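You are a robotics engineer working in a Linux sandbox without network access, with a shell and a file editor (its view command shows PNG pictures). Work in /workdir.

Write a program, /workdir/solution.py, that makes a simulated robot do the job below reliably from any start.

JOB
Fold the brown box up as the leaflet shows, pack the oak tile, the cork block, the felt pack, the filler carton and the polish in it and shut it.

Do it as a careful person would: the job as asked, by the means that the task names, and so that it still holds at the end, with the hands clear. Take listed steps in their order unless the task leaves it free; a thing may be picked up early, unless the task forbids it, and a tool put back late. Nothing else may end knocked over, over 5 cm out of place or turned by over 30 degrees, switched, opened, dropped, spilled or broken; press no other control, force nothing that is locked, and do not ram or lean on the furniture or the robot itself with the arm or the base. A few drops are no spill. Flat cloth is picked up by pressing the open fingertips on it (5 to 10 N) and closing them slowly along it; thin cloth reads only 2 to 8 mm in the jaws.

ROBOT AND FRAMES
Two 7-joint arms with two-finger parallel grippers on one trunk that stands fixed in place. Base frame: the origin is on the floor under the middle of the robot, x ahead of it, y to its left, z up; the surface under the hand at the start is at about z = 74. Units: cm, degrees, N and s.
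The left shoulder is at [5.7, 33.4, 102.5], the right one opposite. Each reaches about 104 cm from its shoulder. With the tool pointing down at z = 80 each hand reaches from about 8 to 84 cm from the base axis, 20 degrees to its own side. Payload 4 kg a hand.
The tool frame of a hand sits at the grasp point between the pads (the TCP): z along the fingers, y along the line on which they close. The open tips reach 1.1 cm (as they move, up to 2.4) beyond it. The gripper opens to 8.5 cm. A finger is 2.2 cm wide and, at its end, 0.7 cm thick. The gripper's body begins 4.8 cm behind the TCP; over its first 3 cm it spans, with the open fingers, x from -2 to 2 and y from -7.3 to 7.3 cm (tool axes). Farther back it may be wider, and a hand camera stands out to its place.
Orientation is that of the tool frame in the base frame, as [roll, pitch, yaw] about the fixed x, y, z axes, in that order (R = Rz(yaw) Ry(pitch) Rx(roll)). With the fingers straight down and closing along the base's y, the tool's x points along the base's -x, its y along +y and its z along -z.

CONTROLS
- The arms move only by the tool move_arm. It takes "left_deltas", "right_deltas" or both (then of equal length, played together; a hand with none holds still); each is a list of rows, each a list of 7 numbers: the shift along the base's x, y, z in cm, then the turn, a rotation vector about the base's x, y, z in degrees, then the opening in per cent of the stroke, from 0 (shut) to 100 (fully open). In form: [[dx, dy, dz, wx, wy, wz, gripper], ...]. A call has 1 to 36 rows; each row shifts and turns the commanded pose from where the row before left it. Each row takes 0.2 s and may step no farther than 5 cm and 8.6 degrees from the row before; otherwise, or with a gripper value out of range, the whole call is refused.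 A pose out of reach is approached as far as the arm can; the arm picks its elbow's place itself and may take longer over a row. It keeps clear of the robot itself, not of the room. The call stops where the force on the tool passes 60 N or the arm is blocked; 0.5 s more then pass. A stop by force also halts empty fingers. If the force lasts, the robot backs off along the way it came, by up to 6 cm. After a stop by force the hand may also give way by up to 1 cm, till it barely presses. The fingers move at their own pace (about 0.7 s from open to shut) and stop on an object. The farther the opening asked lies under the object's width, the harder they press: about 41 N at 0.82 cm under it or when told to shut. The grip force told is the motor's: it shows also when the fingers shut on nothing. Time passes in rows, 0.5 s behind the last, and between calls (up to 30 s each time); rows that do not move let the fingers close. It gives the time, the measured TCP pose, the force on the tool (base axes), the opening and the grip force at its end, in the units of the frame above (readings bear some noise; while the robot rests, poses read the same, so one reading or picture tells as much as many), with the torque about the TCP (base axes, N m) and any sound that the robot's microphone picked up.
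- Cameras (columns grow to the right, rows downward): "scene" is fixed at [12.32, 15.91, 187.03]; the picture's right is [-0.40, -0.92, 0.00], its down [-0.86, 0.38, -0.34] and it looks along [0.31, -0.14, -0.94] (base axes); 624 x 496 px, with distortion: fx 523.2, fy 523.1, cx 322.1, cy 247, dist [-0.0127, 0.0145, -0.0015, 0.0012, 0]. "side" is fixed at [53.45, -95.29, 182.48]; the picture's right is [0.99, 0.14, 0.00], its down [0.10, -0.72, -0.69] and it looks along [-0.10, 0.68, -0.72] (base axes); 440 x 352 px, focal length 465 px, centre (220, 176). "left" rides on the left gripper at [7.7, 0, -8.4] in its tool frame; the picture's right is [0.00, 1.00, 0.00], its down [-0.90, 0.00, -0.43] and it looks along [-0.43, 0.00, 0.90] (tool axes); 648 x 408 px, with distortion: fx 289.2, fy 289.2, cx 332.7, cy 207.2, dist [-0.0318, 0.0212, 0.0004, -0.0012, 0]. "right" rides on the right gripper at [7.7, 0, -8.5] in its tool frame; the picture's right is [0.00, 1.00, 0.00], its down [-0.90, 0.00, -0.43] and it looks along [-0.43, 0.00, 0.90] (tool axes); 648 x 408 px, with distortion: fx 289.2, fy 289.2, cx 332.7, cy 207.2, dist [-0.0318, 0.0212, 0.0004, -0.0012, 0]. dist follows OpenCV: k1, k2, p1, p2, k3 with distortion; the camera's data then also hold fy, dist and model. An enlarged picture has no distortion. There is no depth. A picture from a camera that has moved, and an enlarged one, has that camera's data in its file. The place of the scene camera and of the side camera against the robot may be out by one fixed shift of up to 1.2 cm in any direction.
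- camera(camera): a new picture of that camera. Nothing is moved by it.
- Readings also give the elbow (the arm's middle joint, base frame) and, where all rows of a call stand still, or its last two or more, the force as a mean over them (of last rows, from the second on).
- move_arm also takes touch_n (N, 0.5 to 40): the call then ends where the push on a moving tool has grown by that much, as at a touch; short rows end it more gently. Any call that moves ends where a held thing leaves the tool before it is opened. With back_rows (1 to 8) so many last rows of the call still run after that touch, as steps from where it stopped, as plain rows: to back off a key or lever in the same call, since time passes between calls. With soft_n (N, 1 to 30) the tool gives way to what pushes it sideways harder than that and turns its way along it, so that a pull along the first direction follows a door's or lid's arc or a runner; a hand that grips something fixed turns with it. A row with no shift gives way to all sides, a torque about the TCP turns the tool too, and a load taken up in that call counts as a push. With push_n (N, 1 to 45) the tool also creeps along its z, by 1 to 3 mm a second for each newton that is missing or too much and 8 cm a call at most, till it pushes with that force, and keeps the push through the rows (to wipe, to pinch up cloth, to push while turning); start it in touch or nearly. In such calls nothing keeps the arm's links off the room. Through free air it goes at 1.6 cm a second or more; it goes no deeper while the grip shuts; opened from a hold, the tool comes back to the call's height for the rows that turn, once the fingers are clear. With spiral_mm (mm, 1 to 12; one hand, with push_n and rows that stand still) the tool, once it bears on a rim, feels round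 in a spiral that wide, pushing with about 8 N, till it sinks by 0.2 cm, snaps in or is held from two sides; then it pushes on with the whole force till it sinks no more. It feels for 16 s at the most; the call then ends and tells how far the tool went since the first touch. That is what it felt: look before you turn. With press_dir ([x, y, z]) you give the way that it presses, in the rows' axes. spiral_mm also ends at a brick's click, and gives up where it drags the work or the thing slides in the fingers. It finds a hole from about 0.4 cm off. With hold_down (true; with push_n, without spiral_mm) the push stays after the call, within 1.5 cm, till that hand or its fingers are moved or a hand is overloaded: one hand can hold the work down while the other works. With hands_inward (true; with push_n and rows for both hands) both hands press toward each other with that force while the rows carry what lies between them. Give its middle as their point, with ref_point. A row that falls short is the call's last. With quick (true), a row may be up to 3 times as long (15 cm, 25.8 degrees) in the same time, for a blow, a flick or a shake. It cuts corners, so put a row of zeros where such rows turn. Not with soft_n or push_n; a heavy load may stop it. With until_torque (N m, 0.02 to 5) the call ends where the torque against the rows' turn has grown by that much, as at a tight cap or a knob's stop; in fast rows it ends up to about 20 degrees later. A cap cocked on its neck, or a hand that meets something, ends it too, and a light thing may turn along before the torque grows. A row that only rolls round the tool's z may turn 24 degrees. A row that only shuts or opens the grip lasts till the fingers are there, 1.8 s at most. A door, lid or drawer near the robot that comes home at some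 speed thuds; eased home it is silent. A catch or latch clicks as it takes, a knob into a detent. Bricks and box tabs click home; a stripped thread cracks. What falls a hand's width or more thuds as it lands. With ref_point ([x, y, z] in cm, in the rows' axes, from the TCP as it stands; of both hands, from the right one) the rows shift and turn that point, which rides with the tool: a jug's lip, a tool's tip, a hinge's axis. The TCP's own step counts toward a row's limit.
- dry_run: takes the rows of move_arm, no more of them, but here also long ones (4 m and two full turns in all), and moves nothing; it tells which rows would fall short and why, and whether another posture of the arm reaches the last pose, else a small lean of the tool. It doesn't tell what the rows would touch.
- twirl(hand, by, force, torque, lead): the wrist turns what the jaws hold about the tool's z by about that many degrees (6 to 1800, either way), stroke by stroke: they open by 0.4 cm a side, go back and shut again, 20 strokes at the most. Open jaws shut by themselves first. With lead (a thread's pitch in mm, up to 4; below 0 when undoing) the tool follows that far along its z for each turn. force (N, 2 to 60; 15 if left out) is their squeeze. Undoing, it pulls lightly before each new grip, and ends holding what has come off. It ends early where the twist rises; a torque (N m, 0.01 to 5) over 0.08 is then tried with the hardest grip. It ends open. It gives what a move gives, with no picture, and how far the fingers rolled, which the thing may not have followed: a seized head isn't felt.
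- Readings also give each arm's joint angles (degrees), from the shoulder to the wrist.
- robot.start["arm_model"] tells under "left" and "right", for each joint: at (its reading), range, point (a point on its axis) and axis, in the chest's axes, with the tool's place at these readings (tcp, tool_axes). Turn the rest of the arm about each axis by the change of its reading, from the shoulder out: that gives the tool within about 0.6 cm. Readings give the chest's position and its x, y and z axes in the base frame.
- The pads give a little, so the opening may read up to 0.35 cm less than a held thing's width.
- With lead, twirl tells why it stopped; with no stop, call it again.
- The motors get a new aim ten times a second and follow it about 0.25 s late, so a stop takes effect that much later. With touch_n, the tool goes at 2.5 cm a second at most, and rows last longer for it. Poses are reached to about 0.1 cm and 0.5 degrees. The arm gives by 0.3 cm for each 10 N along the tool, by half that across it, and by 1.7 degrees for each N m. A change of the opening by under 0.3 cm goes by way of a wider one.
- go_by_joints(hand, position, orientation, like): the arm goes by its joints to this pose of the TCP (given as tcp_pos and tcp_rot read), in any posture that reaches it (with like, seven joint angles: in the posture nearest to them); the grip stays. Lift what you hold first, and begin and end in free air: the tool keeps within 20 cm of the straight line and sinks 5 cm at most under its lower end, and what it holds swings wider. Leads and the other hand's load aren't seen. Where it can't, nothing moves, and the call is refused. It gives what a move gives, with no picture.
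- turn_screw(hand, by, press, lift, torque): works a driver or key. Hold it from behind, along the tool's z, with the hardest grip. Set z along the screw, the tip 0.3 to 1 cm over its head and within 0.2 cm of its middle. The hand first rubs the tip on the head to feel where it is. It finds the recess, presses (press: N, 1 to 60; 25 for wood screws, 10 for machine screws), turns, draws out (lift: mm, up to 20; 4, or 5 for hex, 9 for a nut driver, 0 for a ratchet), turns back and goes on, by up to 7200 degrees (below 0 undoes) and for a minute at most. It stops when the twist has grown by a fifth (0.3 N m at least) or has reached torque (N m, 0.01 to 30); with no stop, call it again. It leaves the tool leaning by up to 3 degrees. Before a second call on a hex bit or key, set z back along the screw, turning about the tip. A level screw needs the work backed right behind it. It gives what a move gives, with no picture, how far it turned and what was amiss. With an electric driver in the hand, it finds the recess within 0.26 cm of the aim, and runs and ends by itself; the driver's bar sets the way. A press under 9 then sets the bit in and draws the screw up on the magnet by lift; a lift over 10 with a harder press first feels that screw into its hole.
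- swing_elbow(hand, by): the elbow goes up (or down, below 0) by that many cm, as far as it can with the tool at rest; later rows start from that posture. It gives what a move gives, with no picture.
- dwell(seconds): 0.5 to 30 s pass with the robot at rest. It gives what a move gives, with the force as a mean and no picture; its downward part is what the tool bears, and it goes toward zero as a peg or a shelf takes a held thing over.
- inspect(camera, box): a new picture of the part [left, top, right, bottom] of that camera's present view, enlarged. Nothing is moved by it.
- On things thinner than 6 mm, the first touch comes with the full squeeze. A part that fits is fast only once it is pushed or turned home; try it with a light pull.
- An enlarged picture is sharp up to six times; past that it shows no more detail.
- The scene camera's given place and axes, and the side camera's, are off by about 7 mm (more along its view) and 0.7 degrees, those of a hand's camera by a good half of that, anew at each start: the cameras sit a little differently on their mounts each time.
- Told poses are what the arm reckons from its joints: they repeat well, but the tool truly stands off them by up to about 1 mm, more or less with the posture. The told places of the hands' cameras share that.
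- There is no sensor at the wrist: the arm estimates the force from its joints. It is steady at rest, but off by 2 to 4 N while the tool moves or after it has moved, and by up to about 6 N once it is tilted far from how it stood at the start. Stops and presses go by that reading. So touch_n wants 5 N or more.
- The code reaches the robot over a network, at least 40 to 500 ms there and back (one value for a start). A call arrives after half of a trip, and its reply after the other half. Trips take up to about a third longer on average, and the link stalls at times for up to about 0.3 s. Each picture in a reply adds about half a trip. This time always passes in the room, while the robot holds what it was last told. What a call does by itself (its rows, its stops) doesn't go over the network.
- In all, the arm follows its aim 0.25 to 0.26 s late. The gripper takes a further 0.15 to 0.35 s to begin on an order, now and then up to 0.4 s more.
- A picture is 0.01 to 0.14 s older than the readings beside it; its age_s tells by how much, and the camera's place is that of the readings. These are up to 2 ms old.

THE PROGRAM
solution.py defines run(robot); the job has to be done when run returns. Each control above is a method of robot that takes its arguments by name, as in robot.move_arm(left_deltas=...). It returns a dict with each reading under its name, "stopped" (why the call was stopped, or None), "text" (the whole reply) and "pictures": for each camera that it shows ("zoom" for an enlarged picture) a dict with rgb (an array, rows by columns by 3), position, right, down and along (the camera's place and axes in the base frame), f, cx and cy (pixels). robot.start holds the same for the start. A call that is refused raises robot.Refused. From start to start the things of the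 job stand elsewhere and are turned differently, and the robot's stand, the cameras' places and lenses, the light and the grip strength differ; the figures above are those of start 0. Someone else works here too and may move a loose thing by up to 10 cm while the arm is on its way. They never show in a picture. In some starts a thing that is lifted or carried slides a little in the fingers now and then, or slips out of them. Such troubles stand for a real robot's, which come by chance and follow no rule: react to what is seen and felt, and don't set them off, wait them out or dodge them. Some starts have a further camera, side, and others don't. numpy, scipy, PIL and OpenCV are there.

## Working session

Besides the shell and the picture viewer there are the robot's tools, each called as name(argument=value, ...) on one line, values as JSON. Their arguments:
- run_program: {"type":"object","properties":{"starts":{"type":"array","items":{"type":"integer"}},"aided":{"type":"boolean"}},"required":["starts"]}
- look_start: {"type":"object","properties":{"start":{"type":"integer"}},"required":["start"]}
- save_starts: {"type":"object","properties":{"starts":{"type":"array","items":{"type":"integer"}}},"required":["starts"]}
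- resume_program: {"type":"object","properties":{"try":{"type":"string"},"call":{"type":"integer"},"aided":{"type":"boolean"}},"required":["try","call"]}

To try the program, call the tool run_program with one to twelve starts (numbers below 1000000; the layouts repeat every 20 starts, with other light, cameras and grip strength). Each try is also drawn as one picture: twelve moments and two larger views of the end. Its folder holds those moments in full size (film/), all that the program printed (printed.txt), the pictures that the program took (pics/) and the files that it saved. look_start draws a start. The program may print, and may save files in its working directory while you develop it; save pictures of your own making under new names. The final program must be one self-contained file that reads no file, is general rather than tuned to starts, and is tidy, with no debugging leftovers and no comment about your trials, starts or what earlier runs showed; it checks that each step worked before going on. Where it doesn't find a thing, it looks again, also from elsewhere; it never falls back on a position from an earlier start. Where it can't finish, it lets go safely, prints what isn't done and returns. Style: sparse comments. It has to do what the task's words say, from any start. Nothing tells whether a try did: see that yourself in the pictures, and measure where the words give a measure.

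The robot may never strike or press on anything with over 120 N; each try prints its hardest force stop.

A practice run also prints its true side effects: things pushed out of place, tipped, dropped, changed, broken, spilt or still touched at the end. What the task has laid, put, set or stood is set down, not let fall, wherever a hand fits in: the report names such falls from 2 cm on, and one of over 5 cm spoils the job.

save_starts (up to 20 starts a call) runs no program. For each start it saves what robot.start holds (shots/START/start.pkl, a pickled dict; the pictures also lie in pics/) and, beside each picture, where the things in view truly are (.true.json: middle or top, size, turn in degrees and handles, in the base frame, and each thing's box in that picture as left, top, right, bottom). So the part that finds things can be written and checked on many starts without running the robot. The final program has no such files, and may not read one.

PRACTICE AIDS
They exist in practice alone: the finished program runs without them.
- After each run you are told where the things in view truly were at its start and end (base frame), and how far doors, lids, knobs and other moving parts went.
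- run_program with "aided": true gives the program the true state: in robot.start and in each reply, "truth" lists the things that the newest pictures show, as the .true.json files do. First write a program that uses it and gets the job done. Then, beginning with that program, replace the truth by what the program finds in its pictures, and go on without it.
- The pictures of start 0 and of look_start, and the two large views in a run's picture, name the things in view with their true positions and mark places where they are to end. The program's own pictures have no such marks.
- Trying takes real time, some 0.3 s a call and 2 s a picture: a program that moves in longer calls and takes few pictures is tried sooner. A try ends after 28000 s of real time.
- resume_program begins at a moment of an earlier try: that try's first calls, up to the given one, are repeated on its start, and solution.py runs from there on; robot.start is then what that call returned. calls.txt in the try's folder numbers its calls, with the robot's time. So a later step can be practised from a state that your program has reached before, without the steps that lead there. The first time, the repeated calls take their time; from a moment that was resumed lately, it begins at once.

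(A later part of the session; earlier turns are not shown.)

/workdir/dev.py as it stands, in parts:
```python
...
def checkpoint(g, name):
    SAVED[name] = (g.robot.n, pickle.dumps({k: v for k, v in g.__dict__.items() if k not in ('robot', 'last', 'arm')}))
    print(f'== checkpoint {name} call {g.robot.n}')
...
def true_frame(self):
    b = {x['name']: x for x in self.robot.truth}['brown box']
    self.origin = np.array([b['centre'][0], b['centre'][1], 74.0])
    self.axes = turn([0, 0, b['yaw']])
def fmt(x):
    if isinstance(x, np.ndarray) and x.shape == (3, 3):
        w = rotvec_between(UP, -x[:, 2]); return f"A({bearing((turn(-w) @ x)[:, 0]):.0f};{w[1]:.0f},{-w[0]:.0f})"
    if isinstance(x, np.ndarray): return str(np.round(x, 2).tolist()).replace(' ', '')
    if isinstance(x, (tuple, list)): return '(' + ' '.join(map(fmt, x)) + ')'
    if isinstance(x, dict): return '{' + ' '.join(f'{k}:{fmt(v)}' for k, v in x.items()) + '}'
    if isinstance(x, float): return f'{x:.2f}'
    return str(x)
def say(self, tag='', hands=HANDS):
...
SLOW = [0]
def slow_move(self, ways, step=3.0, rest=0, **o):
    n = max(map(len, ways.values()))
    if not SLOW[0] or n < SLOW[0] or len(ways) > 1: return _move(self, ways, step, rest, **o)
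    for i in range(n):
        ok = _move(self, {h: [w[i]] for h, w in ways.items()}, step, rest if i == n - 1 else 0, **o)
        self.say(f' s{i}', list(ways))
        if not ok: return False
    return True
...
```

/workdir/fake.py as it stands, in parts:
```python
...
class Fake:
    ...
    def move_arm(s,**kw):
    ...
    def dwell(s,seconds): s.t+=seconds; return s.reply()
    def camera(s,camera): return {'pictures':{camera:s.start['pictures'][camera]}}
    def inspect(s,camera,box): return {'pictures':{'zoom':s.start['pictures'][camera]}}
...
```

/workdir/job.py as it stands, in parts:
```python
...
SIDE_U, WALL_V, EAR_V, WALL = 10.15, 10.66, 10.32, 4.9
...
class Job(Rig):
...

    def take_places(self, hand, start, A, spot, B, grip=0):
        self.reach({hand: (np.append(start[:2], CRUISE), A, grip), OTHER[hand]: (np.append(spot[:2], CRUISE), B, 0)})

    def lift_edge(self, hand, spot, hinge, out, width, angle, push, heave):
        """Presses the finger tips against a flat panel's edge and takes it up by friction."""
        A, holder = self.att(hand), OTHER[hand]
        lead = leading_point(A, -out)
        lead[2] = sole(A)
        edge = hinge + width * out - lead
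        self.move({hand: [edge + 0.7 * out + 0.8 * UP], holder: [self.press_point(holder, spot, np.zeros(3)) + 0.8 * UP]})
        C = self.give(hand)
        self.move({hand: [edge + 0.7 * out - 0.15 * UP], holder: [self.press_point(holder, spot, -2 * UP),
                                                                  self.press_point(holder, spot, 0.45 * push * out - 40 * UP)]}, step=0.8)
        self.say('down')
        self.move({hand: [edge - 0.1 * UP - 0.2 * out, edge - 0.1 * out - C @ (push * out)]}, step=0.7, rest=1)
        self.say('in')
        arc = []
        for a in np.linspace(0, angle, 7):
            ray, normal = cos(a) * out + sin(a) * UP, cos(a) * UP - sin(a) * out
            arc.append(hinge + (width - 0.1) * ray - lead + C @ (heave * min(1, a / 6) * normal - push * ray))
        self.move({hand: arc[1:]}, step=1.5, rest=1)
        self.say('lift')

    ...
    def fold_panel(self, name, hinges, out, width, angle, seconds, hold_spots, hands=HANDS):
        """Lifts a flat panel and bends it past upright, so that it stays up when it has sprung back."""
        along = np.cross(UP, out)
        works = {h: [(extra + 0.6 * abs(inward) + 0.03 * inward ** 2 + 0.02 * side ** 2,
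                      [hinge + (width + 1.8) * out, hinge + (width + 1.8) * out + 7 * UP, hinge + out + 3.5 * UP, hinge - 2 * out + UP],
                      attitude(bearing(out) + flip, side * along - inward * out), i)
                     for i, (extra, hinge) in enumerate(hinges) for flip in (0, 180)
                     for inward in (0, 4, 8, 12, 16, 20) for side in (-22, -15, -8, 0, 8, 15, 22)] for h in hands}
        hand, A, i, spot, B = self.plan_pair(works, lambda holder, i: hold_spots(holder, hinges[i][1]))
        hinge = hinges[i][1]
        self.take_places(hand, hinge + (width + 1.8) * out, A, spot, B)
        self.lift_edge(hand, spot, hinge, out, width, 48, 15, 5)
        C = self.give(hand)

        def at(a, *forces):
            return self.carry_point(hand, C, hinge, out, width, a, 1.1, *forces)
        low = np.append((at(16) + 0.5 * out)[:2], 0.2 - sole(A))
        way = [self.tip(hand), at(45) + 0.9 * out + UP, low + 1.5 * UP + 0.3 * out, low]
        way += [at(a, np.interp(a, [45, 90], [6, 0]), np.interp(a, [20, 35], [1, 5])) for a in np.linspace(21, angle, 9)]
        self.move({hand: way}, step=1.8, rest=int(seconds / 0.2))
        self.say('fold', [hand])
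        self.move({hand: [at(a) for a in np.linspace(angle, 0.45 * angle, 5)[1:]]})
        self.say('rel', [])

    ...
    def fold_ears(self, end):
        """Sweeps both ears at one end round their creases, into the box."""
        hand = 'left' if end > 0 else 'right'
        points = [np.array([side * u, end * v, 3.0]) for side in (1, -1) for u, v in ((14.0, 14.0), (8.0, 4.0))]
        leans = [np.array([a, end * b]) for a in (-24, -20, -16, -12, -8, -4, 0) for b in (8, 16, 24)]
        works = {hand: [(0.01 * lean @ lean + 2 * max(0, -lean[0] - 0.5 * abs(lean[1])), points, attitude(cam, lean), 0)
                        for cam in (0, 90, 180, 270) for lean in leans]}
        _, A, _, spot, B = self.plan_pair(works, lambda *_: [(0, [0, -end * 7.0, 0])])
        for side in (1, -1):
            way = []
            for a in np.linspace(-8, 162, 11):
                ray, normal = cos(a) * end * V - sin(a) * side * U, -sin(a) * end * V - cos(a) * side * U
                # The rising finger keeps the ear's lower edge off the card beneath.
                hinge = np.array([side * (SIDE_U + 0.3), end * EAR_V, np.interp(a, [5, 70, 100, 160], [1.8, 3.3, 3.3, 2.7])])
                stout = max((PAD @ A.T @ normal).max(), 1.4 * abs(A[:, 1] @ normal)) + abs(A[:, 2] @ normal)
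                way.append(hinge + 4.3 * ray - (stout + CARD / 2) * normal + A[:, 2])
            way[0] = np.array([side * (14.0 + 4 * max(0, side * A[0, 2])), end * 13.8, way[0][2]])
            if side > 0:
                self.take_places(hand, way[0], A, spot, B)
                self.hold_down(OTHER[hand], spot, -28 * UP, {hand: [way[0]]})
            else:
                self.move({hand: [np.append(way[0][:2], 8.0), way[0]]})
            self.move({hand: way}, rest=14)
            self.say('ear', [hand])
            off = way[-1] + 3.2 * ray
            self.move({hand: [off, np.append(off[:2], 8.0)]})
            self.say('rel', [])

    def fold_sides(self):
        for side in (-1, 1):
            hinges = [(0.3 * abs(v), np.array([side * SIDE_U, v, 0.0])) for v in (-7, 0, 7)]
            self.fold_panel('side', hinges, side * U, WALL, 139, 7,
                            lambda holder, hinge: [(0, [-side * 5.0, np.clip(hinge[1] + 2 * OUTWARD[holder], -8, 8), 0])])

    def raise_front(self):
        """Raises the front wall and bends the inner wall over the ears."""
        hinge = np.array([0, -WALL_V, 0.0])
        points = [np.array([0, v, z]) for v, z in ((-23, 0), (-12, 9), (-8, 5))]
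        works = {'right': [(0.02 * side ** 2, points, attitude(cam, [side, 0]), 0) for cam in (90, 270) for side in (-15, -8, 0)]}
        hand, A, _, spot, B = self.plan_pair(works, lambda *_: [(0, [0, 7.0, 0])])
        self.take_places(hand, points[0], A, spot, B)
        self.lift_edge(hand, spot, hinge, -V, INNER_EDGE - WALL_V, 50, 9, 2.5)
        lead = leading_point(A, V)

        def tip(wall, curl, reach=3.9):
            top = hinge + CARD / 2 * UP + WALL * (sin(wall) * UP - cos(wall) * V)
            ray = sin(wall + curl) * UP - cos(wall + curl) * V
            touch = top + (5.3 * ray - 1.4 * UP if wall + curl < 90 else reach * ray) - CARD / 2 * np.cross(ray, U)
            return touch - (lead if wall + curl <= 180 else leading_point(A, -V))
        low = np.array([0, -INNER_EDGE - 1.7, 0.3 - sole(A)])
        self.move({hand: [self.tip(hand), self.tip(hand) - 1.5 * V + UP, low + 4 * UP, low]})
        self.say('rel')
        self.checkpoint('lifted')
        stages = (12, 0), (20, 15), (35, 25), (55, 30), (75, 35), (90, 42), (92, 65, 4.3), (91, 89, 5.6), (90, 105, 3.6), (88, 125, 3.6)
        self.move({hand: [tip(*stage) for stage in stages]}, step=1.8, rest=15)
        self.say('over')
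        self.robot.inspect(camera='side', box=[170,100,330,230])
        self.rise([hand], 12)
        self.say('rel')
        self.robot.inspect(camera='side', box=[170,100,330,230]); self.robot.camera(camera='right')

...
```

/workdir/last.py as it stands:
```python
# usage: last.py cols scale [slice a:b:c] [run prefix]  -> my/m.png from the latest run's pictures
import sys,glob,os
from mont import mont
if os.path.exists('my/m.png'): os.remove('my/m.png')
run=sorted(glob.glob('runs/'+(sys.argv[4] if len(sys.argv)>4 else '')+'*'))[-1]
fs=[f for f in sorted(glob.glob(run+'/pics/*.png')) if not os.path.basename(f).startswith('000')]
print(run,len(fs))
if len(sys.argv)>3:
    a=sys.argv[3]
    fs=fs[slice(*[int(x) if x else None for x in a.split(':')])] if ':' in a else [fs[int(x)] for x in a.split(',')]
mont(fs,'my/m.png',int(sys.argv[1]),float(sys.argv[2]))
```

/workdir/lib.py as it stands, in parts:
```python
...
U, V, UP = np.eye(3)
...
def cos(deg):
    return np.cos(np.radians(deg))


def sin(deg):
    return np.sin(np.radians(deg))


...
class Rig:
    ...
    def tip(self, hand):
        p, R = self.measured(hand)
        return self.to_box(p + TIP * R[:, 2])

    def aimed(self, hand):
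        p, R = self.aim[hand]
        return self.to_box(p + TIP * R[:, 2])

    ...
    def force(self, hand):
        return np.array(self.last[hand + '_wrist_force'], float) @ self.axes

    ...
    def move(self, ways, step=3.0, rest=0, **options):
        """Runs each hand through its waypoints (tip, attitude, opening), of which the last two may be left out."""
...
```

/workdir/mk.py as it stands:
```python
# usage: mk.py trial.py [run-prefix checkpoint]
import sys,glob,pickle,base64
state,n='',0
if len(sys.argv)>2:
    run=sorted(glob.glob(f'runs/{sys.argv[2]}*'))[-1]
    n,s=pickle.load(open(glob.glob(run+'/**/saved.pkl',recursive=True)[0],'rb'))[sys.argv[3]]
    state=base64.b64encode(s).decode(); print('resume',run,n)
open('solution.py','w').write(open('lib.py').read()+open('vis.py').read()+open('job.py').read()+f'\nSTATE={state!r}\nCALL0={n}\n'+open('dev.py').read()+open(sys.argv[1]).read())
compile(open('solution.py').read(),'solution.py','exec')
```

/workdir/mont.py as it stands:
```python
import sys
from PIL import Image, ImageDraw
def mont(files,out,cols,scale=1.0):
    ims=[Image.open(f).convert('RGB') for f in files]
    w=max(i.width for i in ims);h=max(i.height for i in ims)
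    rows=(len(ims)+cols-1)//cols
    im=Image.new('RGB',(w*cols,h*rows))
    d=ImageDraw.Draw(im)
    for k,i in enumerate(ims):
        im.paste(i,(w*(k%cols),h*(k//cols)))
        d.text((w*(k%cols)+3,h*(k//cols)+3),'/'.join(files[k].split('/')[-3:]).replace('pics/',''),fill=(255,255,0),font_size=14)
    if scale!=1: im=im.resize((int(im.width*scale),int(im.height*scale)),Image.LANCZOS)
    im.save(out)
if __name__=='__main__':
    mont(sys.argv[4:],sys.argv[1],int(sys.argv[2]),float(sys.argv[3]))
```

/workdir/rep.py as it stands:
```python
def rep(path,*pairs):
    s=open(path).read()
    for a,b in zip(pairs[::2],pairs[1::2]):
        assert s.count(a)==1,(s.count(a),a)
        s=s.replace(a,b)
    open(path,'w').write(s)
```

resume_program(try="016_start6", call=38, aided=true)

```text
start 6: the program ran to its end; ended at 150 s after 22 calls; force stops 0; side effects: kit box is still touched; picture: runs/017_start6/film.png
truly, at the start (base frame, cm): brown box middle [56.0, 3.6, 74.1], turned -7.0 degrees; oak tile middle [70.5, 50.8, 74.9], turned 162.0 degrees; brown box inside top [56.0, 3.8, 74.3], turned -7.0 degrees; cork block middle [50.4, 53.1, 74.9], turned 1.0 degrees; felt pack middle [41.2, -23.9, 74.9], turned -175.0 degrees; filler carton middle [61.7, -33.3, 74.8], turned -79.0 degrees; polish middle [43.1, -35.5, 74.9], turned -130.0 degrees; brown box left lid wing middle [47.8, 31.0, 74.1], turned to 0.0 degrees (shut 90.0, open 0.0); brown box lid middle [59.3, 29.2, 74.1], turned to 0.0 degrees (shut 90.0, open 0.0); brown box left back ear middle [45.2, 18.2, 74.1], turned to 0.0 degrees (shut 90.0, open 0.0); brown box left front ear middle [41.8, -7.9, 74.1], turned to -0.0 degrees (shut 90.0, open 0.0); brown box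 back wall middle [57.7, 16.7, 74.1], turned to -0.0 degrees (shut 90.0, open 0.0); brown box inner wall middle [53.7, -14.9, 74.1], turned to 0.0 degrees (shut 90.0, open 0.0); brown box lid flap middle [60.8, 41.2, 74.1], turned to 0.0 degrees (shut 90.0, open 0.0); brown box wall top middle [54.0, -12.1, 74.1], turned to 0.0 degrees (shut 90.0, open 0.0); brown box front wall middle [54.4, -9.4, 74.1], turned to -0.0 degrees (shut 90.0, open 0.0)
truly, at the end (base frame, cm): brown box middle [55.5, 3.7, 74.1], turned -10.0 degrees; oak tile middle [70.5, 50.8, 74.9], turned 162.0 degrees; brown box inside top [55.5, 3.8, 74.3], turned -10.0 degrees; cork block middle [50.4, 53.1, 74.9], turned 1.0 degrees; felt pack middle [41.2, -23.9, 74.9], turned -175.0 degrees; filler carton middle [61.7, -33.3, 74.8], turned -79.0 degrees; polish middle [43.1, -35.5, 74.9], turned -130.0 degrees; brown box back wall middle [57.8, 16.6, 74.1], turned to 0.2 degrees (shut 90.0, open 0.0); brown box right back ear middle [65.2, 12.4, 77.2], turned to 90.4 degrees (shut 90.0, open 0.0); brown box left back ear middle [49.5, 15.2, 77.1], turned to 89.7 degrees (shut 90.0, open 0.0); brown box right side middle [66.0, 1.7, 76.5], turned to 75.6 degrees (shut 90.0, open 0.0); brown box left side middle [45.0, 5.5, 76.6], turned to 78.2 degrees (shut 90.0, open 0.0); brown box right front ear middle [61.5, -7.8, 77.2], turned to 93.0 degrees (shut 90.0, open 0.0); brown box left front ear middle [46.0, -5.1, 77.2], turned to 90.4 degrees (shut 90.0, open 0.0); brown box front wall middle [53.1, -9.3, 74.2], turned to 2.2 degrees (shut 90.0, open 0.0); brown box wall top middle [52.6, -12.0, 74.3], turned to -1.5 degrees (shut 90.0, open 0.0)
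truly, parts that move: brown box left lid wing turns from 90 (shut) to 0 (open) degrees: 0 at the start, 0 to 0 on the way, 0 at the end; brown box lid turns from 90 (shut) to 0 (open) degrees: 0 at the start, 0 to 0 on the way, 0 at the end; brown box left back ear turns from 90 (shut) to 0 (open) degrees: 0 at the start, -0.6 to 158.9 on the way, 89.7 at the end; brown box left front ear turns from 90 (shut) to 0 (open) degrees: -0 at the start, -0 to 90.6 on the way, 90.4 at the end; brown box back wall turns from 90 (shut) to 0 (open) degrees: -0 at the start, -0 to 0.3 on the way, 0.2 at the end; brown box inner wall turns from 90 (shut) to 0 (open) degrees: 0 at the start, -1.3 to 0 on the way, -1.3 at the end; brown box lid flap turns from 90 (shut) to 0 (open) degrees: 0 at the start, 0 to 0 on the way, 0 at the end; brown box wall top turns from 90 (shut) to 0 (open) degrees: 0 at the start, -1.5 to 0.1 on the way, -1.5 at the end
plan (5.87 right A(90;-8,-0) 0 [0.0,7.0,0.0] A(0;8,8))
elbow right 51.31
down #43 t=128 l:[-0.11,6.96,0.4] e[0.9,0.0,2.5] F[-3,7,41] r:[0.7,-22.67,0.04] e[-0.0,0.0,0.1] F[2,1,3] box[-0.1,-0.0],-0.0 rbe=90 lbe=90 rs=76 ls=78 rfe=93
in #44 t=130 l:[-0.1,6.96,0.4] e[0.9,0.0,2.5] F[-3,6,42] r:[0.66,-22.1,0.05] e[0.0,-0.9,-0.2] F[0,-12,1] box[-0.1,-0.0],-0.0 rbe=90 lbe=90 rs=76 ls=78 rfe=93
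lift #45 t=133 l:[-0.1,6.95,0.4] e[0.9,0.0,2.5] F[-3,6,41] r:[0.56,-17.77,7.66] e[-0.0,-0.1,0.0] F[-2,0,1] box[-0.1,-0.0],-0.0 rbe=90 lbe=90 fw=2 rfe=93 rs=76 lfe=90
rel #46 t=135 l:[-0.1,6.95,0.4] e[0.9,0.0,2.5] F[-3,5,40] r:[-0.08,-22.54,0.38] e[-0.1,0.1,-0.0] F[0,0,2] box[-0.1,-0.0],-0.0 rbe=90 lbe=90 fw=2 rs=76 ls=78 lfe=90
== checkpoint lifted call 46
 s0 #47 t=136 r:[0.72,-21.81,0.84] e[0.0,-0.0,0.0] F[-2,-3,1] box[-0.1,-0.0],-0.0 rbe=90 lbe=90 fw=2 rs=76 ls=78 rfe=93
 s1 #48 t=136 r:[0.7,-20.8,3.43] e[-0.0,-0.0,-0.0] F[0,0,-2] box[-0.1,-0.0],-0.0 rbe=90 lbe=90 fw=2 rs=76 ls=78 rfe=93
 s2 #49 t=138 r:[0.67,-18.57,6.23] e[-0.0,-0.0,0.1] F[-1,0,0] box[-0.1,-0.0],-0.0 rbe=90 lbe=90 fw=2 rfe=93 lfe=90 rs=76
 s3 #50 t=139 r:[0.72,-15.17,8.15] e[0.0,0.0,0.0] F[0,1,-1] box[-0.1,-0.0],-0.0 rbe=90 lbe=90 fw=2 rfe=93 lfe=90 rs=76
 s4 #51 t=140 r:[0.71,-11.86,8.73] e[-0.0,-0.0,0.0] F[0,0,2] box[-0.1,-0.0],-0.0 rbe=90 lbe=90 fw=2 rfe=93 lfe=90 rs=76
 s5 #52 t=141 r:[0.74,-9.26,8.09] e[0.0,0.0,-0.1] F[-1,0,2] box[0.0,0.0],-0.0 rbe=90 lbe=90 rfe=93 fw=2 lfe=90 rs=76 ls=78
 s6 #53 t=142 r:[0.76,-7.75,6.91] e[0.0,-0.1,-0.1] F[-2,0,0] box[0.0,0.0],-0.0 rbe=90 lbe=90 rfe=93 fw=2 lfe=90 rs=76 ls=78
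 s7 #54 t=143 r:[0.71,-6.0,5.23] e[-0.0,0.1,-0.1] F[0,0,1] box[0.0,0.0],-0.0 rbe=90 lbe=90 rfe=93 fw=2 lfe=90 rs=76 ls=78
 s8 #55 t=144 r:[0.69,-6.02,4.33] e[-0.0,0.0,-0.0] F[-1,0,1] box[0.0,0.0],-0.0 rbe=90 lbe=90 rfe=93 fw=2 lfe=90 rs=76 ls=78
 s9 #56 t=148 r:[0.7,-6.67,3.3] e[-0.0,-0.0,-0.0] F[0,1,0] box[0.0,0.0],-0.0 rbe=90 fw=2 lbe=90 rfe=93 lfe=90 rs=76 ls=78
over #56 t=148 l:[-0.09,6.93,0.4] e[0.9,-0.0,2.5] F[-2,5,40] r:[0.7,-6.67,3.3] e[-0.0,-0.0,-0.0] F[0,1,0] box[0.0,0.0],-0.0 rbe=90 fw=2 lbe=90 rfe=93 lfe=90 rs=76 ls=78
rel #58 t=149 l:[-0.09,6.93,0.4] e[0.9,-0.0,2.5] F[-2,4,40] r:[0.71,-6.68,12.05] e[0.0,-0.0,0.1] F[0,0,0] box[0.0,0.0],-0.0 rbe=90 lbe=90 rs=76 ls=78 rfe=93 lfe=90 fw=2
== checkpoint front call 60
```

```bash
cd /workdir && cat > e2.py <<'E'
def trial(g,robot):
    g.true_frame()
    def ang(): return [(x['name'][10:],x['now']) for x in robot.truth if x['name'][10:] in ('front wall','wall top','inner wall')]
    robot.inspect(camera='right',box=[270,170,400,290])
    for dz,dv in ((0.1,0),(0.1,0),(0.1,0),(0.1,0),(0.2,0),(0.3,0.05),(0.5,0.05),(0.5,0.1),(1,0.3),(1,0.4)):
        d=g.axes@np.array([0,dv,dz])
        g.last=robot.move_arm(right_deltas=[list(d)+[0,0,0,0]])
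        print(fmt(g.tip('right')),fmt(g.force('right')),ang())
        if dz==0.2: robot.inspect(camera='right',box=[270,170,400,290])
E
python3 mk.py e2.py
```

```text
(no output)
```

resume_program(try="017_start6", call=44, aided=true)

```text
start 6: the program ran to its end; ended at 139 s after 12 calls; force stops 0; side effects: kit box is still touched; kit box inner is still touched; picture: runs/018_start6/film.png
truly, at the start (base frame, cm): brown box middle [56.0, 3.6, 74.1], turned -7.0 degrees; oak tile middle [70.5, 50.8, 74.9], turned 162.0 degrees; brown box inside top [56.0, 3.8, 74.3], turned -7.0 degrees; cork block middle [50.4, 53.1, 74.9], turned 1.0 degrees; felt pack middle [41.2, -23.9, 74.9], turned -175.0 degrees; filler carton middle [61.7, -33.3, 74.8], turned -79.0 degrees; polish middle [43.1, -35.5, 74.9], turned -130.0 degrees; brown box left lid wing middle [47.8, 31.0, 74.1], turned to 0.0 degrees (shut 90.0, open 0.0); brown box lid middle [59.3, 29.2, 74.1], turned to 0.0 degrees (shut 90.0, open 0.0); brown box left back ear middle [45.2, 18.2, 74.1], turned to 0.0 degrees (shut 90.0, open 0.0); brown box left front ear middle [41.8, -7.9, 74.1], turned to -0.0 degrees (shut 90.0, open 0.0); brown box back wall middle [57.7, 16.7, 74.1], turned to -0.0 degrees (shut 90.0, open 0.0); brown box inner wall middle [53.7, -14.9, 74.1], turned to 0.0 degrees (shut 90.0, open 0.0); brown box lid flap middle [60.8, 41.2, 74.1], turned to 0.0 degrees (shut 90.0, open 0.0); brown box wall top middle [54.0, -12.1, 74.1], turned to 0.0 degrees (shut 90.0, open 0.0); brown box front wall middle [54.4, -9.4, 74.1], turned to -0.0 degrees (shut 90.0, open 0.0)
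truly, at the end (base frame, cm): brown box middle [55.5, 3.7, 74.1], turned -10.0 degrees; oak tile middle [70.5, 50.8, 74.9], turned 162.0 degrees; brown box inside top [55.5, 3.9, 74.3], turned -10.0 degrees; cork block middle [50.4, 53.1, 74.9], turned 1.0 degrees; felt pack middle [41.2, -23.9, 74.9], turned -175.0 degrees; filler carton middle [61.7, -33.3, 74.8], turned -79.0 degrees; polish middle [43.1, -35.5, 74.9], turned -130.0 degrees; brown box inner wall middle [52.3, -14.0, 76.8], turned to 12.9 degrees (shut 90.0, open 0.0); brown box back wall middle [57.8, 16.6, 74.1], turned to 0.2 degrees (shut 90.0, open 0.0); brown box wall top middle [52.6, -11.8, 75.2], turned to 13.8 degrees (shut 90.0, open 0.0); brown box right back ear middle [65.2, 12.4, 77.2], turned to 90.4 degrees (shut 90.0, open 0.0); brown box left back ear middle [49.5, 15.3, 77.1], turned to 89.7 degrees (shut 90.0, open 0.0); brown box front wall middle [53.1, -9.2, 74.6], turned to 10.5 degrees (shut 90.0, open 0.0); brown box right side middle [66.0, 1.8, 76.5], turned to 75.6 degrees (shut 90.0, open 0.0); brown box left side middle [45.0, 5.6, 76.6], turned to 78.2 degrees (shut 90.0, open 0.0); brown box right front ear middle [61.5, -7.7, 77.2], turned to 93.0 degrees (shut 90.0, open 0.0)
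truly, parts that move: brown box left lid wing turns from 90 (shut) to 0 (open) degrees: 0 at the start, 0 to 0 on the way, 0 at the end; brown box lid turns from 90 (shut) to 0 (open) degrees: 0 at the start, 0 to 0 on the way, 0 at the end; brown box left back ear turns from 90 (shut) to 0 (open) degrees: 0 at the start, 0 to 89.7 on the way, 89.7 at the end; brown box left front ear turns from 90 (shut) to 0 (open) degrees: -0 at the start, -0 to 90.5 on the way, 90.5 at the end; brown box back wall turns from 90 (shut) to 0 (open) degrees: -0 at the start, -0 to 0.2 on the way, 0.2 at the end; brown box inner wall turns from 90 (shut) to 0 (open) degrees: 0 at the start, 0 to 12.9 on the way, 12.9 at the end; brown box lid flap turns from 90 (shut) to 0 (open) degrees: 0 at the start, 0 to 0 on the way, 0 at the end; brown box wall top turns from 90 (shut) to 0 (open) degrees: 0 at the start, 0 to 13.8 on the way, 13.8 at the end
[0.75,-22.08,0.09] [-0.48,-12.27,-0.4] [('inner wall', -0.0), ('wall top', 0.1), ('front wall', 0.2)]
[0.72,-22.07,0.27] [-0.07,-10.57,0.6] [('inner wall', 0.1), ('wall top', 0.2), ('front wall', 1.1)]
[0.72,-22.05,0.33] [-0.54,-10.76,0.4] [('inner wall', 0.2), ('wall top', 0.4), ('front wall', 1.3)]
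[0.75,-22.05,0.46] [-1.75,-10.26,0.2] [('inner wall', 0.5), ('wall top', 0.7), ('front wall', 1.6)]
[0.74,-22.04,0.64] [-1.83,-9.77,-0.1] [('inner wall', 0.9), ('wall top', 1.3), ('front wall', 2.3)]
[0.72,-21.99,0.94] [-0.35,-11.23,-1.3] [('inner wall', 2.0), ('wall top', 2.4), ('front wall', 2.8)]
[0.74,-21.93,1.41] [-0.19,-9.27,0.4] [('inner wall', 3.4), ('wall top', 3.9), ('front wall', 4.0)]
[0.72,-21.83,1.97] [0.77,-10.73,-0.6] [('inner wall', 5.4), ('wall top', 5.9), ('front wall', 5.3)]
[0.73,-21.47,3.07] [-0.16,-10.59,1.7] [('inner wall', 9.7), ('wall top', 10.4), ('front wall', 7.4)]
[0.74,-21.0,4.06] [-1.24,-11.39,4.4] [('inner wall', 12.9), ('wall top', 13.8), ('front wall', 10.5)]
```

```bash
cd /workdir && python3 last.py 2 0.8
```

```text
runs/018_start6 2
```

View /workdir/my/m.png

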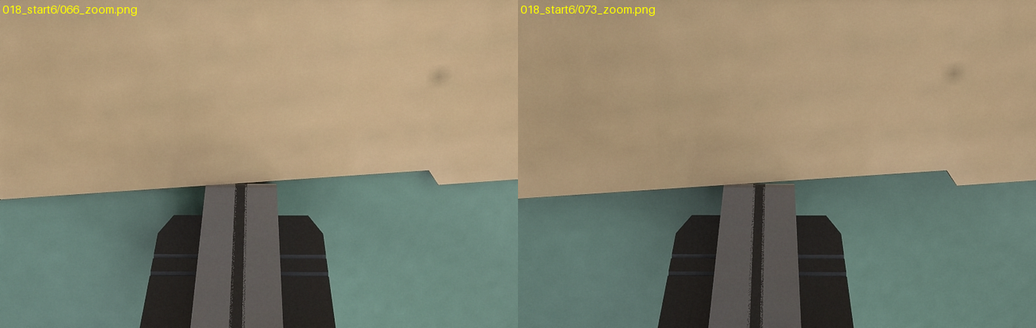

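```bash
cd /workdir
python3 - <<'E'
from rep import rep
rep('job.py','''        for a in np.linspace(0, angle, 7):
''','''        for a in np.degrees(np.append([0.1, 0.3], np.arange(0.6, np.radians(angle) * width + 0.25, 0.5)) / width):
''',"self.move({hand: arc[1:]}, step=1.5, rest=1)","self.move({hand: arc}, rest=1)")
open('e2.py','w').write('''def trial(g,robot):
    g.true_frame(); SLOW[0]=10
    g.raise_front(); checkpoint(g,'front')
''')
rep('dev.py','n < SLOW[0]','n != SLOW[0]')
E
python3 mk.py e2.py 016 be
```

```text
resume runs/016_start6 38
```

resume_program(try="016_start6", call=38, aided=true)

```text
start 6: the program ran to its end; ended at 152 s after 22 calls; force stops 0; side effects: kit box is still touched; picture: runs/019_start6/film.png
truly, at the start (base frame, cm): brown box middle [56.0, 3.6, 74.1], turned -7.0 degrees; oak tile middle [70.5, 50.8, 74.9], turned 162.0 degrees; brown box inside top [56.0, 3.8, 74.3], turned -7.0 degrees; cork block middle [50.4, 53.1, 74.9], turned 1.0 degrees; felt pack middle [41.2, -23.9, 74.9], turned -175.0 degrees; filler carton middle [61.7, -33.3, 74.8], turned -79.0 degrees; polish middle [43.1, -35.5, 74.9], turned -130.0 degrees; brown box left lid wing middle [47.8, 31.0, 74.1], turned to 0.0 degrees (shut 90.0, open 0.0); brown box lid middle [59.3, 29.2, 74.1], turned to 0.0 degrees (shut 90.0, open 0.0); brown box left back ear middle [45.2, 18.2, 74.1], turned to 0.0 degrees (shut 90.0, open 0.0); brown box left front ear middle [41.8, -7.9, 74.1], turned to -0.0 degrees (shut 90.0, open 0.0); brown box back wall middle [57.7, 16.7, 74.1], turned to -0.0 degrees (shut 90.0, open 0.0); brown box inner wall middle [53.7, -14.9, 74.1], turned to 0.0 degrees (shut 90.0, open 0.0);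 brown box lid flap middle [60.8, 41.2, 74.1], turned to 0.0 degrees (shut 90.0, open 0.0); brown box wall top middle [54.0, -12.1, 74.1], turned to 0.0 degrees (shut 90.0, open 0.0); brown box front wall middle [54.4, -9.4, 74.1], turned to -0.0 degrees (shut 90.0, open 0.0)
truly, at the end (base frame, cm): brown box middle [55.5, 3.7, 74.1], turned -10.0 degrees; oak tile middle [70.5, 50.8, 74.9], turned 162.0 degrees; brown box inside top [55.5, 3.9, 74.3], turned -10.0 degrees; cork block middle [50.4, 53.1, 74.9], turned 1.0 degrees; felt pack middle [41.2, -23.9, 74.9], turned -175.0 degrees; filler carton middle [61.7, -33.3, 74.8], turned -79.0 degrees; polish middle [43.1, -35.5, 74.9], turned -130.0 degrees; brown box back wall middle [57.8, 16.6, 74.1], turned to 0.3 degrees (shut 90.0, open 0.0); brown box right back ear middle [65.4, 12.4, 77.3], turned to 90.4 degrees (shut 90.0, open 0.0); brown box left back ear middle [49.2, 15.3, 77.3], turned to 89.7 degrees (shut 90.0, open 0.0); brown box inner wall middle [53.1, -9.3, 81.4], turned to 7.3 degrees (shut 90.0, open 0.0); brown box wall top middle [53.1, -9.4, 78.7], turned to 27.6 degrees (shut 90.0, open 0.0); brown box right side middle [66.2, 1.8, 76.5], turned to 72.6 degrees (shut 90.0, open 0.0); brown box front wall middle [53.3, -8.1, 76.2], turned to 58.0 degrees (shut 90.0, open 0.0); brown box left side middle [44.8, 5.6, 76.5], turned to 72.9 degrees (shut 90.0, open 0.0); brown box right front ear middle [61.6, -7.7, 77.4], turned to 93.1 degrees (shut 90.0, open 0.0)
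truly, parts that move: brown box left lid wing turns from 90 (shut) to 0 (open) degrees: 0 at the start, 0 to 0 on the way, 0 at the end; brown box lid turns from 90 (shut) to 0 (open) degrees: 0 at the start, 0 to 0 on the way, 0 at the end; brown box left back ear turns from 90 (shut) to 0 (open) degrees: 0 at the start, 0 to 89.7 on the way, 89.7 at the end; brown box left front ear turns from 90 (shut) to 0 (open) degrees: -0 at the start, -0 to 151.5 on the way, 90.8 at the end; brown box back wall turns from 90 (shut) to 0 (open) degrees: -0 at the start, -0 to 0.3 on the way, 0.3 at the end; brown box inner wall turns from 90 (shut) to 0 (open) degrees: 0 at the start, -1.4 to 20.9 on the way, 7.3 at the end; brown box lid flap turns from 90 (shut) to 0 (open) degrees: 0 at the start, 0 to 0 on the way, 0 at the end; brown box wall top turns from 90 (shut) to 0 (open) degrees: 0 at the start, 0 to 55.5 on the way, 27.6 at the end
.01,0.37] e[0.9,0.1,2.5] F[-1,6,41] r:[0.64,-22.72,0.03] e[-0.1,-0.0,0.1] F[-1,-1,5] box[-0.1,-0.0],-0.0 rbe=90 lbe=90 rs=76 ls=78 rfe=93 lfe=90
in #44 t=131 l:[-0.04,7.01,0.37] e[0.9,0.1,2.5] F[-1,6,41] r:[0.7,-22.12,0.05] e[0.0,-0.9,-0.2] F[-1,-11,2] box[-0.1,-0.0],-0.0 rbe=90 lbe=90 rs=76 ls=78 rfe=93 lfe=90
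lift #45 t=135 l:[-0.04,7.02,0.37] e[0.9,0.1,2.5] F[-1,5,40] r:[0.54,-17.6,7.64] e[-0.0,0.0,-0.1] F[-1,-2,1] box[-0.1,-0.0],-0.0 rbe=90 lbe=90 wt=4 fw=7 rfe=93 lfe=90 rs=76 ls=78
rel #46 t=137 l:[-0.03,7.01,0.36] e[0.9,0.1,2.5] F[-1,6,40] r:[-0.02,-22.59,0.31] e[-0.0,0.0,-0.1] F[1,1,2] box[-0.1,-0.0],-0.0 wt=4 rbe=90 lbe=90 fw=7 rs=76 ls=78 lfe=90 rfe=93
== checkpoint lifted call 46
 s0 #47 t=138 r:[0.61,-22.0,0.71] e[-0.1,-0.2,-0.1] F[-5,-4,1] box[-0.1,-0.0],-0.0 wt=5 rbe=90 lbe=90 fw=7 rs=76 ls=78 rfe=93 lfe=90
 s1 #48 t=139 r:[0.65,-21.15,3.33] e[-0.1,-0.4,-0.1] F[-2,-6,1] box[-0.1,-0.0],-0.0 iw=4 wt=12 rbe=90 lbe=90 fw=16 rs=76 ls=78 rfe=93 lfe=90
 s2 #49 t=140 r:[0.71,-18.92,6.19] e[-0.0,-0.4,0.0] F[-2,-7,2] box[-0.1,-0.0],-0.0 iw=11 wt=21 rbe=90 lbe=90 fw=29 rfe=93 rs=76 lfe=90 ls=78
 s3 #50 t=142 r:[0.72,-15.24,8.14] e[0.0,-0.1,0.0] F[0,-4,1] box[-0.1,-0.0],-0.0 iw=9 wt=19 rbe=90 lbe=90 fw=56 rfe=93 lfe=90 rs=76 ls=78
 s4 #51 t=142 r:[0.67,-11.81,8.64] e[-0.0,0.0,-0.1] F[-1,-3,2] box[-0.1,-0.0],-0.0 iw=6 wt=15 rbe=90 fw=82 lbe=90 rfe=93 lfe=90 rs=76 ls=78
 s5 #52 t=144 r:[0.74,-9.46,8.07] e[0.0,-0.2,-0.1] F[0,-5,2] box[-0.1,-0.0],-0.0 iw=9 wt=21 fw=96 rbe=90 lbe=90 rfe=117 lfe=123 rs=75 ls=77
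 s6 #53 t=145 r:[0.77,-7.91,6.99] e[0.1,-0.2,0.0] F[-1,-3,5] box[-0.1,-0.0],-0.0 iw=12 wt=35 fw=102 rbe=90 lbe=90 rfe=149 lfe=142 rs=74 ls=72
 s7 #54 t=146 r:[0.84,-6.51,5.89] e[0.1,-0.4,0.6] F[-3,-11,11] box[-0.1,-0.0],-0.0 iw=12 wt=56 fw=103 rbe=90 lbe=90 rfe=149 lfe=146 rs=72 ls=72
 s8 #55 t=146 r:[0.85,-6.5,5.78] e[0.1,-0.5,1.4] F[-6,-14,25] box[-0.1,-0.0],-0.0 iw=14 wt=55 fw=103 rbe=90 lbe=90 rfe=148 lfe=147 rs=72 ls=73
 s9 #56 t=150 r:[0.89,-6.46,5.51] e[0.2,0.2,2.2] F[-5,-11,37] box[0.0,0.0],-0.0 iw=21 wt=53 fw=103 rbe=90 lbe=90 rfe=152 lfe=151 rs=74 ls=74
over #56 t=150 l:[-0.03,7.01,0.36] e[0.9,0.1,2.5] F[1,5,39] r:[0.89,-6.46,5.51] e[0.2,0.2,2.2] F[-5,-11,37] box[0.0,0.0],-0.0 iw=21 wt=53 fw=103 rbe=90 lbe=90 rfe=152 lfe=151 rs=74 ls=74
rel #58 t=152 l:[-0.02,7.01,0.36] e[0.9,0.1,2.5] F[1,5,40] r:[0.82,-6.47,11.93] e[-0.1,-0.0,-0.1] F[-1,0,0] box[0.0,0.0],-0.0 rbe=90 lbe=90 iw=7 wt=28 rs=73 fw=58 ls=73 rfe=94 lfe=91
== checkpoint front call 60
```

```bash
cd /workdir && python3 last.py 3 0.7
```

```text
runs/019_start6 3
```

View /workdir/my/m.png

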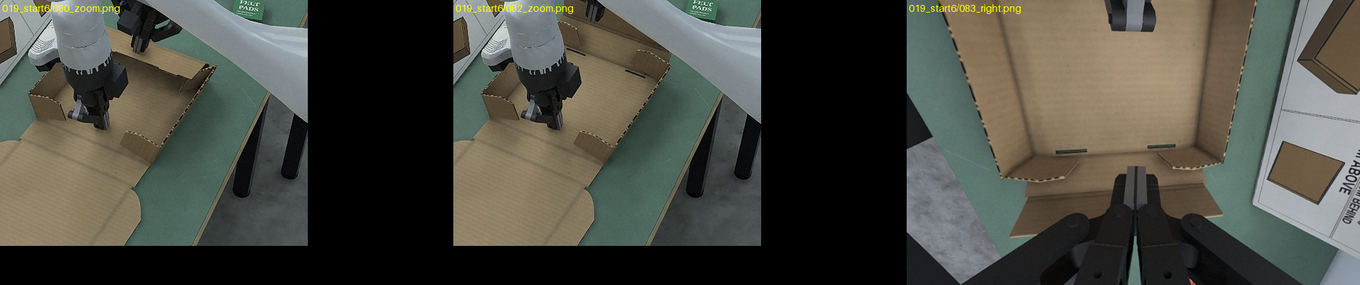

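```bash
cd /workdir && cat > e2.py <<'E'
def trial(g,robot):
    g.true_frame()
    def ang(): return [(''.join(w[0] for w in x['name'].split()[2:]),x['now']) for x in robot.truth if abs(x.get('now',0))>0.3]
    for th in (142,146,150,154,158,162,165):
        d=g.axes@np.array([sin(th),0,cos(th)])*0.45
        g.last=robot.move_arm(left_deltas=[list(d)+[0,0,0,0]])
        print(fmt(g.tip('left')),fmt(g.force('left')),fmt(g.force('right')),ang())
    robot.camera(camera='right')
    g.last=robot.dwell(seconds=6); print(ang())
    for d in ([-1,0,3.5],[-2,0,2],[-3,0,0.5],[-2,0,0]):
        g.last=robot.move_arm(left_deltas=[list(g.axes@d)+[0,0,0,0]]); print(ang())
    g.last=robot.dwell(seconds=4); print(ang())
E
python3 mk.py e2.py
```

```text
(no output)
```

resume_program(try="014_start6", call=8, aided=true)

```text
start 6: the program ran to its end; ended at 48 s after 14 calls; force stops 0; side effects: kit box is still touched; picture: runs/020_start6/film.png
truly, at the start (base frame, cm): brown box middle [56.0, 3.6, 74.1], turned -7.0 degrees; oak tile middle [70.5, 50.8, 74.9], turned 162.0 degrees; brown box inside top [56.0, 3.8, 74.3], turned -7.0 degrees; cork block middle [50.4, 53.1, 74.9], turned 1.0 degrees; felt pack middle [41.2, -23.9, 74.9], turned -175.0 degrees; filler carton middle [61.7, -33.3, 74.8], turned -79.0 degrees; polish middle [43.1, -35.5, 74.9], turned -130.0 degrees; brown box left lid wing middle [47.8, 31.0, 74.1], turned to 0.0 degrees (shut 90.0, open 0.0); brown box lid middle [59.3, 29.2, 74.1], turned to 0.0 degrees (shut 90.0, open 0.0); brown box left back ear middle [45.2, 18.2, 74.1], turned to 0.0 degrees (shut 90.0, open 0.0); brown box left front ear middle [41.8, -7.9, 74.1], turned to -0.0 degrees (shut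 90.0, open 0.0); brown box back wall middle [57.7, 16.7, 74.1], turned to -0.0 degrees (shut 90.0, open 0.0); brown box inner wall middle [53.7, -14.9, 74.1], turned to 0.0 degrees (shut 90.0, open 0.0); brown box lid flap middle [60.8, 41.2, 74.1], turned to 0.0 degrees (shut 90.0, open 0.0); brown box wall top middle [54.0, -12.1, 74.1], turned to 0.0 degrees (shut 90.0, open 0.0); brown box front wall middle [54.4, -9.4, 74.1], turned to -0.0 degrees (shut 90.0, open 0.0)
truly, at the end (base frame, cm): brown box middle [56.1, 3.7, 74.1], turned -7.0 degrees; oak tile middle [70.5, 50.8, 74.9], turned 162.0 degrees; brown box inside top [56.1, 3.8, 74.3], turned -7.0 degrees; cork block middle [50.4, 53.1, 74.9], turned 1.0 degrees; felt pack middle [41.2, -23.9, 74.9], turned -175.0 degrees; filler carton middle [61.7, -33.3, 74.8], turned -79.0 degrees; polish middle [43.1, -35.5, 74.9], turned -130.0 degrees; brown box left side middle [46.3, 4.9, 76.6], turned to 96.6 degrees (shut 90.0, open 0.0); brown box right side middle [68.6, 2.0, 74.2], turned to 0.1 degrees (shut 90.0, open 0.0); brown box front wall middle [54.4, -9.4, 74.2], turned to 0.0 degrees (shut 90.0, open 0.0); brown box right front ear middle [66.9, -11.1, 74.2], turned to 0.0 degrees (shut 90.0, open 0.0); brown box left front ear middle [42.7, -7.1, 76.8], turned to -44.7 degrees (shut 90.0, open 0.0); brown box left back ear middle [46.0, 17.3, 76.8], turned to -44.7 degrees (shut 90.0, open 0.0); brown box wall top middle [54.0, -12.1, 74.2], turned to -0.0 degrees (shut 90.0, open 0.0); brown box back wall middle [57.8, 16.7, 74.2], turned to 0.2 degrees (shut 90.0, open 0.0); brown box inner wall middle [53.7, -14.8, 74.2], turned to -0.0 degrees (shut 90.0, open 0.0)
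truly, parts that move: brown box left lid wing turns from 90 (shut) to 0 (open) degrees: 0 at the start, 0 to 0 on the way, 0 at the end; brown box lid turns from 90 (shut) to 0 (open) degrees: 0 at the start, 0 to 0 on the way, 0 at the end; brown box left back ear turns from 90 (shut) to 0 (open) degrees: 0 at the start, -78.9 to 0 on the way, -44.7 at the end; brown box left front ear turns from 90 (shut) to 0 (open) degrees: -0 at the start, -78.9 to -0 on the way, -44.7 at the end; brown box back wall turns from 90 (shut) to 0 (open) degrees: -0 at the start, -0 to 0.2 on the way, 0.2 at the end; brown box inner wall turns from 90 (shut) to 0 (open) degrees: 0 at the start, 0 to 0 on the way, -0 at the end; brown box lid flap turns from 90 (shut) to 0 (open) degrees: 0 at the start, 0 to 0 on the way, 0 at the end; brown box wall top turns from 90 (shut) to 0 (open) degrees: 0 at the start, 0 to 0 on the way, -0 at the end
[-8.39,-0.18,2.72] [-6.63,1.5,8.9] [5.95,-2.49,40.4] [('ls', 140.4), ('lfe', -11.1), ('lbe', -11.1)]
[-8.21,-0.18,2.5] [-9.17,1.69,14.9] [6.26,-2.56,40.4] [('ls', 144.3), ('lfe', -20.0), ('lbe', -20.0)]
[-8.07,-0.19,2.28] [-10.13,2.89,17.8] [6.32,-2.25,40.4] [('ls', 148.4), ('lfe', -31.4), ('lbe', -31.4)]
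[-7.82,-0.18,1.84] [-8.34,2.3,16.3] [5.91,-2.2,40.4] [('ls', 156.1), ('lfe', -59.2), ('lbe', -59.2)]
[-7.72,-0.17,1.54] [-10.48,4.15,19.9] [5.94,-2.39,40.0] [('ls', 160.7), ('lfe', -76.8), ('lbe', -76.7)]
[-7.67,-0.17,1.48] [-14.56,5.37,27.2] [6.32,-2.25,39.7] [('ls', 161.6), ('lfe', -78.8), ('lbe', -78.8)]
[-7.66,-0.18,1.44] [-19.94,6.52,36.4] [6.56,-1.71,39.2] [('ls', 162.0), ('lfe', -78.8), ('lbe', -78.9)]
[('ls', 162.0), ('lfe', -78.9), ('lbe', -78.9)]
[('ls', 136.6), ('lbe', -44.7), ('lfe', -44.7)]
[('ls', 98.3), ('lbe', -44.7), ('lfe', -44.7)]
[('ls', 96.6), ('lfe', -44.7), ('lbe', -44.7)]
[('ls', 96.6), ('lfe', -44.7), ('lbe', -44.7)]
[('ls', 96.6), ('lfe', -44.7), ('lbe', -44.7)]
```

```bash
cd /workdir
python3 - <<'E'
from rep import rep
rep('job.py','''        way += [at(a, np.interp(a, [45, 90], [6, 0]), np.interp(a, [20, 35], [1, 5])) for a in np.linspace(21, angle, 9)]
        self.move({hand: way}, step=1.8, rest=int(seconds / 0.2))
        self.say('fold', [hand])
        self.move({hand: [at(a) for a in np.linspace(angle, 0.45 * angle, 5)[1:]]})
''','''        way += [at(a, np.interp(a, [45, 90], [6, 0]), np.interp(a, [20, 35, 130, 150], [1, 5, 6, 14])) for a in np.linspace(21, angle, 10)]
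        self.move({hand: way}, step=1.8)
        self.say('fold', [hand])
        until = self.last['time_s'] + seconds
        self.press_on(hand, at(angle), cos(angle) * UP - sin(angle) * out, 32)
        self.wait(until)
        self.say('fold', [hand])
        self.move({hand: [at(a) for a in np.linspace(angle, 0.5 * angle, 5)[1:]]})
''','''    def take_places(''','''    def press_on(self, hand, goal, way, most):
        """Makes up for the arm's give until the tips are level with the goal along that way."""
        for _ in range(4):
            short = (goal - self.tip(hand)) @ way
            if short < 0.07 or -self.force(hand) @ way > most:
                break
            self.move({hand: [self.aimed(hand) + min(1.2 * short, 0.6) * way]})

    def wait(self, until):
        if until - self.last['time_s'] > 0.5:
            self.last = self.robot.dwell(seconds=until - self.last['time_s'])

    def take_places(''',"WALL, 139, 7,","WALL, 150, 7,",
"for a in np.linspace(-8, 162, 11):","for a in np.linspace(-25, 162, 12):",
"way[0] = np.array([side * (14.0 + 4 * max(0, side * A[0, 2])), end * 13.8, way[0][2]])","way[0] = np.array([side * (15.2 + 4 * max(0, side * A[0, 2])), end * 13.0, way[0][2]])",
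"((14.0, 14.0), (8.0, 4.0))","((15.5, 13.0), (8.0, 4.0))",
"INNER_EDGE - WALL_V, 50, 9, 2.5)","INNER_EDGE - WALL_V, 36, 11, 2.5)",
"stages = (12, 0), (20, 15), (35, 25), (55, 30), (75, 35), (90, 42), (92, 65, 4.3), (91, 89, 5.6), (90, 105, 3.6), (88, 125, 3.6)",
"stages = (12, 0), (20, 15), (35, 30), (52, 36), (68, 45), (78, 58), (83, 75, 4.1), (86, 93, 5.6), (88, 107, 3.6), (88, 125, 3.6)")
open('e2.py','w').write('''def trial(g,robot):
    g.true_frame()
    g.fold_sides(); checkpoint(g,'sides'); g.true_frame()
    g.fold_ears(-1); checkpoint(g,'fe'); g.true_frame()
    g.fold_ears(1); checkpoint(g,'be'); g.true_frame(); SLOW[0]=10
    g.raise_front(); checkpoint(g,'front')
''')
E
python3 mk.py e2.py; python3 fake.py 6 | tail -3
```

```text
rel #56 t=134 l:[-0.96,6.91,-2.09] e[-0.0,-0.0,0.0] F[0,0,0] r:[0.71,-6.63,12.0] e[-0.0,-0.0,-0.0] F[0,0,0] box[0.0,0.0],0.0
== checkpoint front call 58
cpu 1.2 sim 134
```

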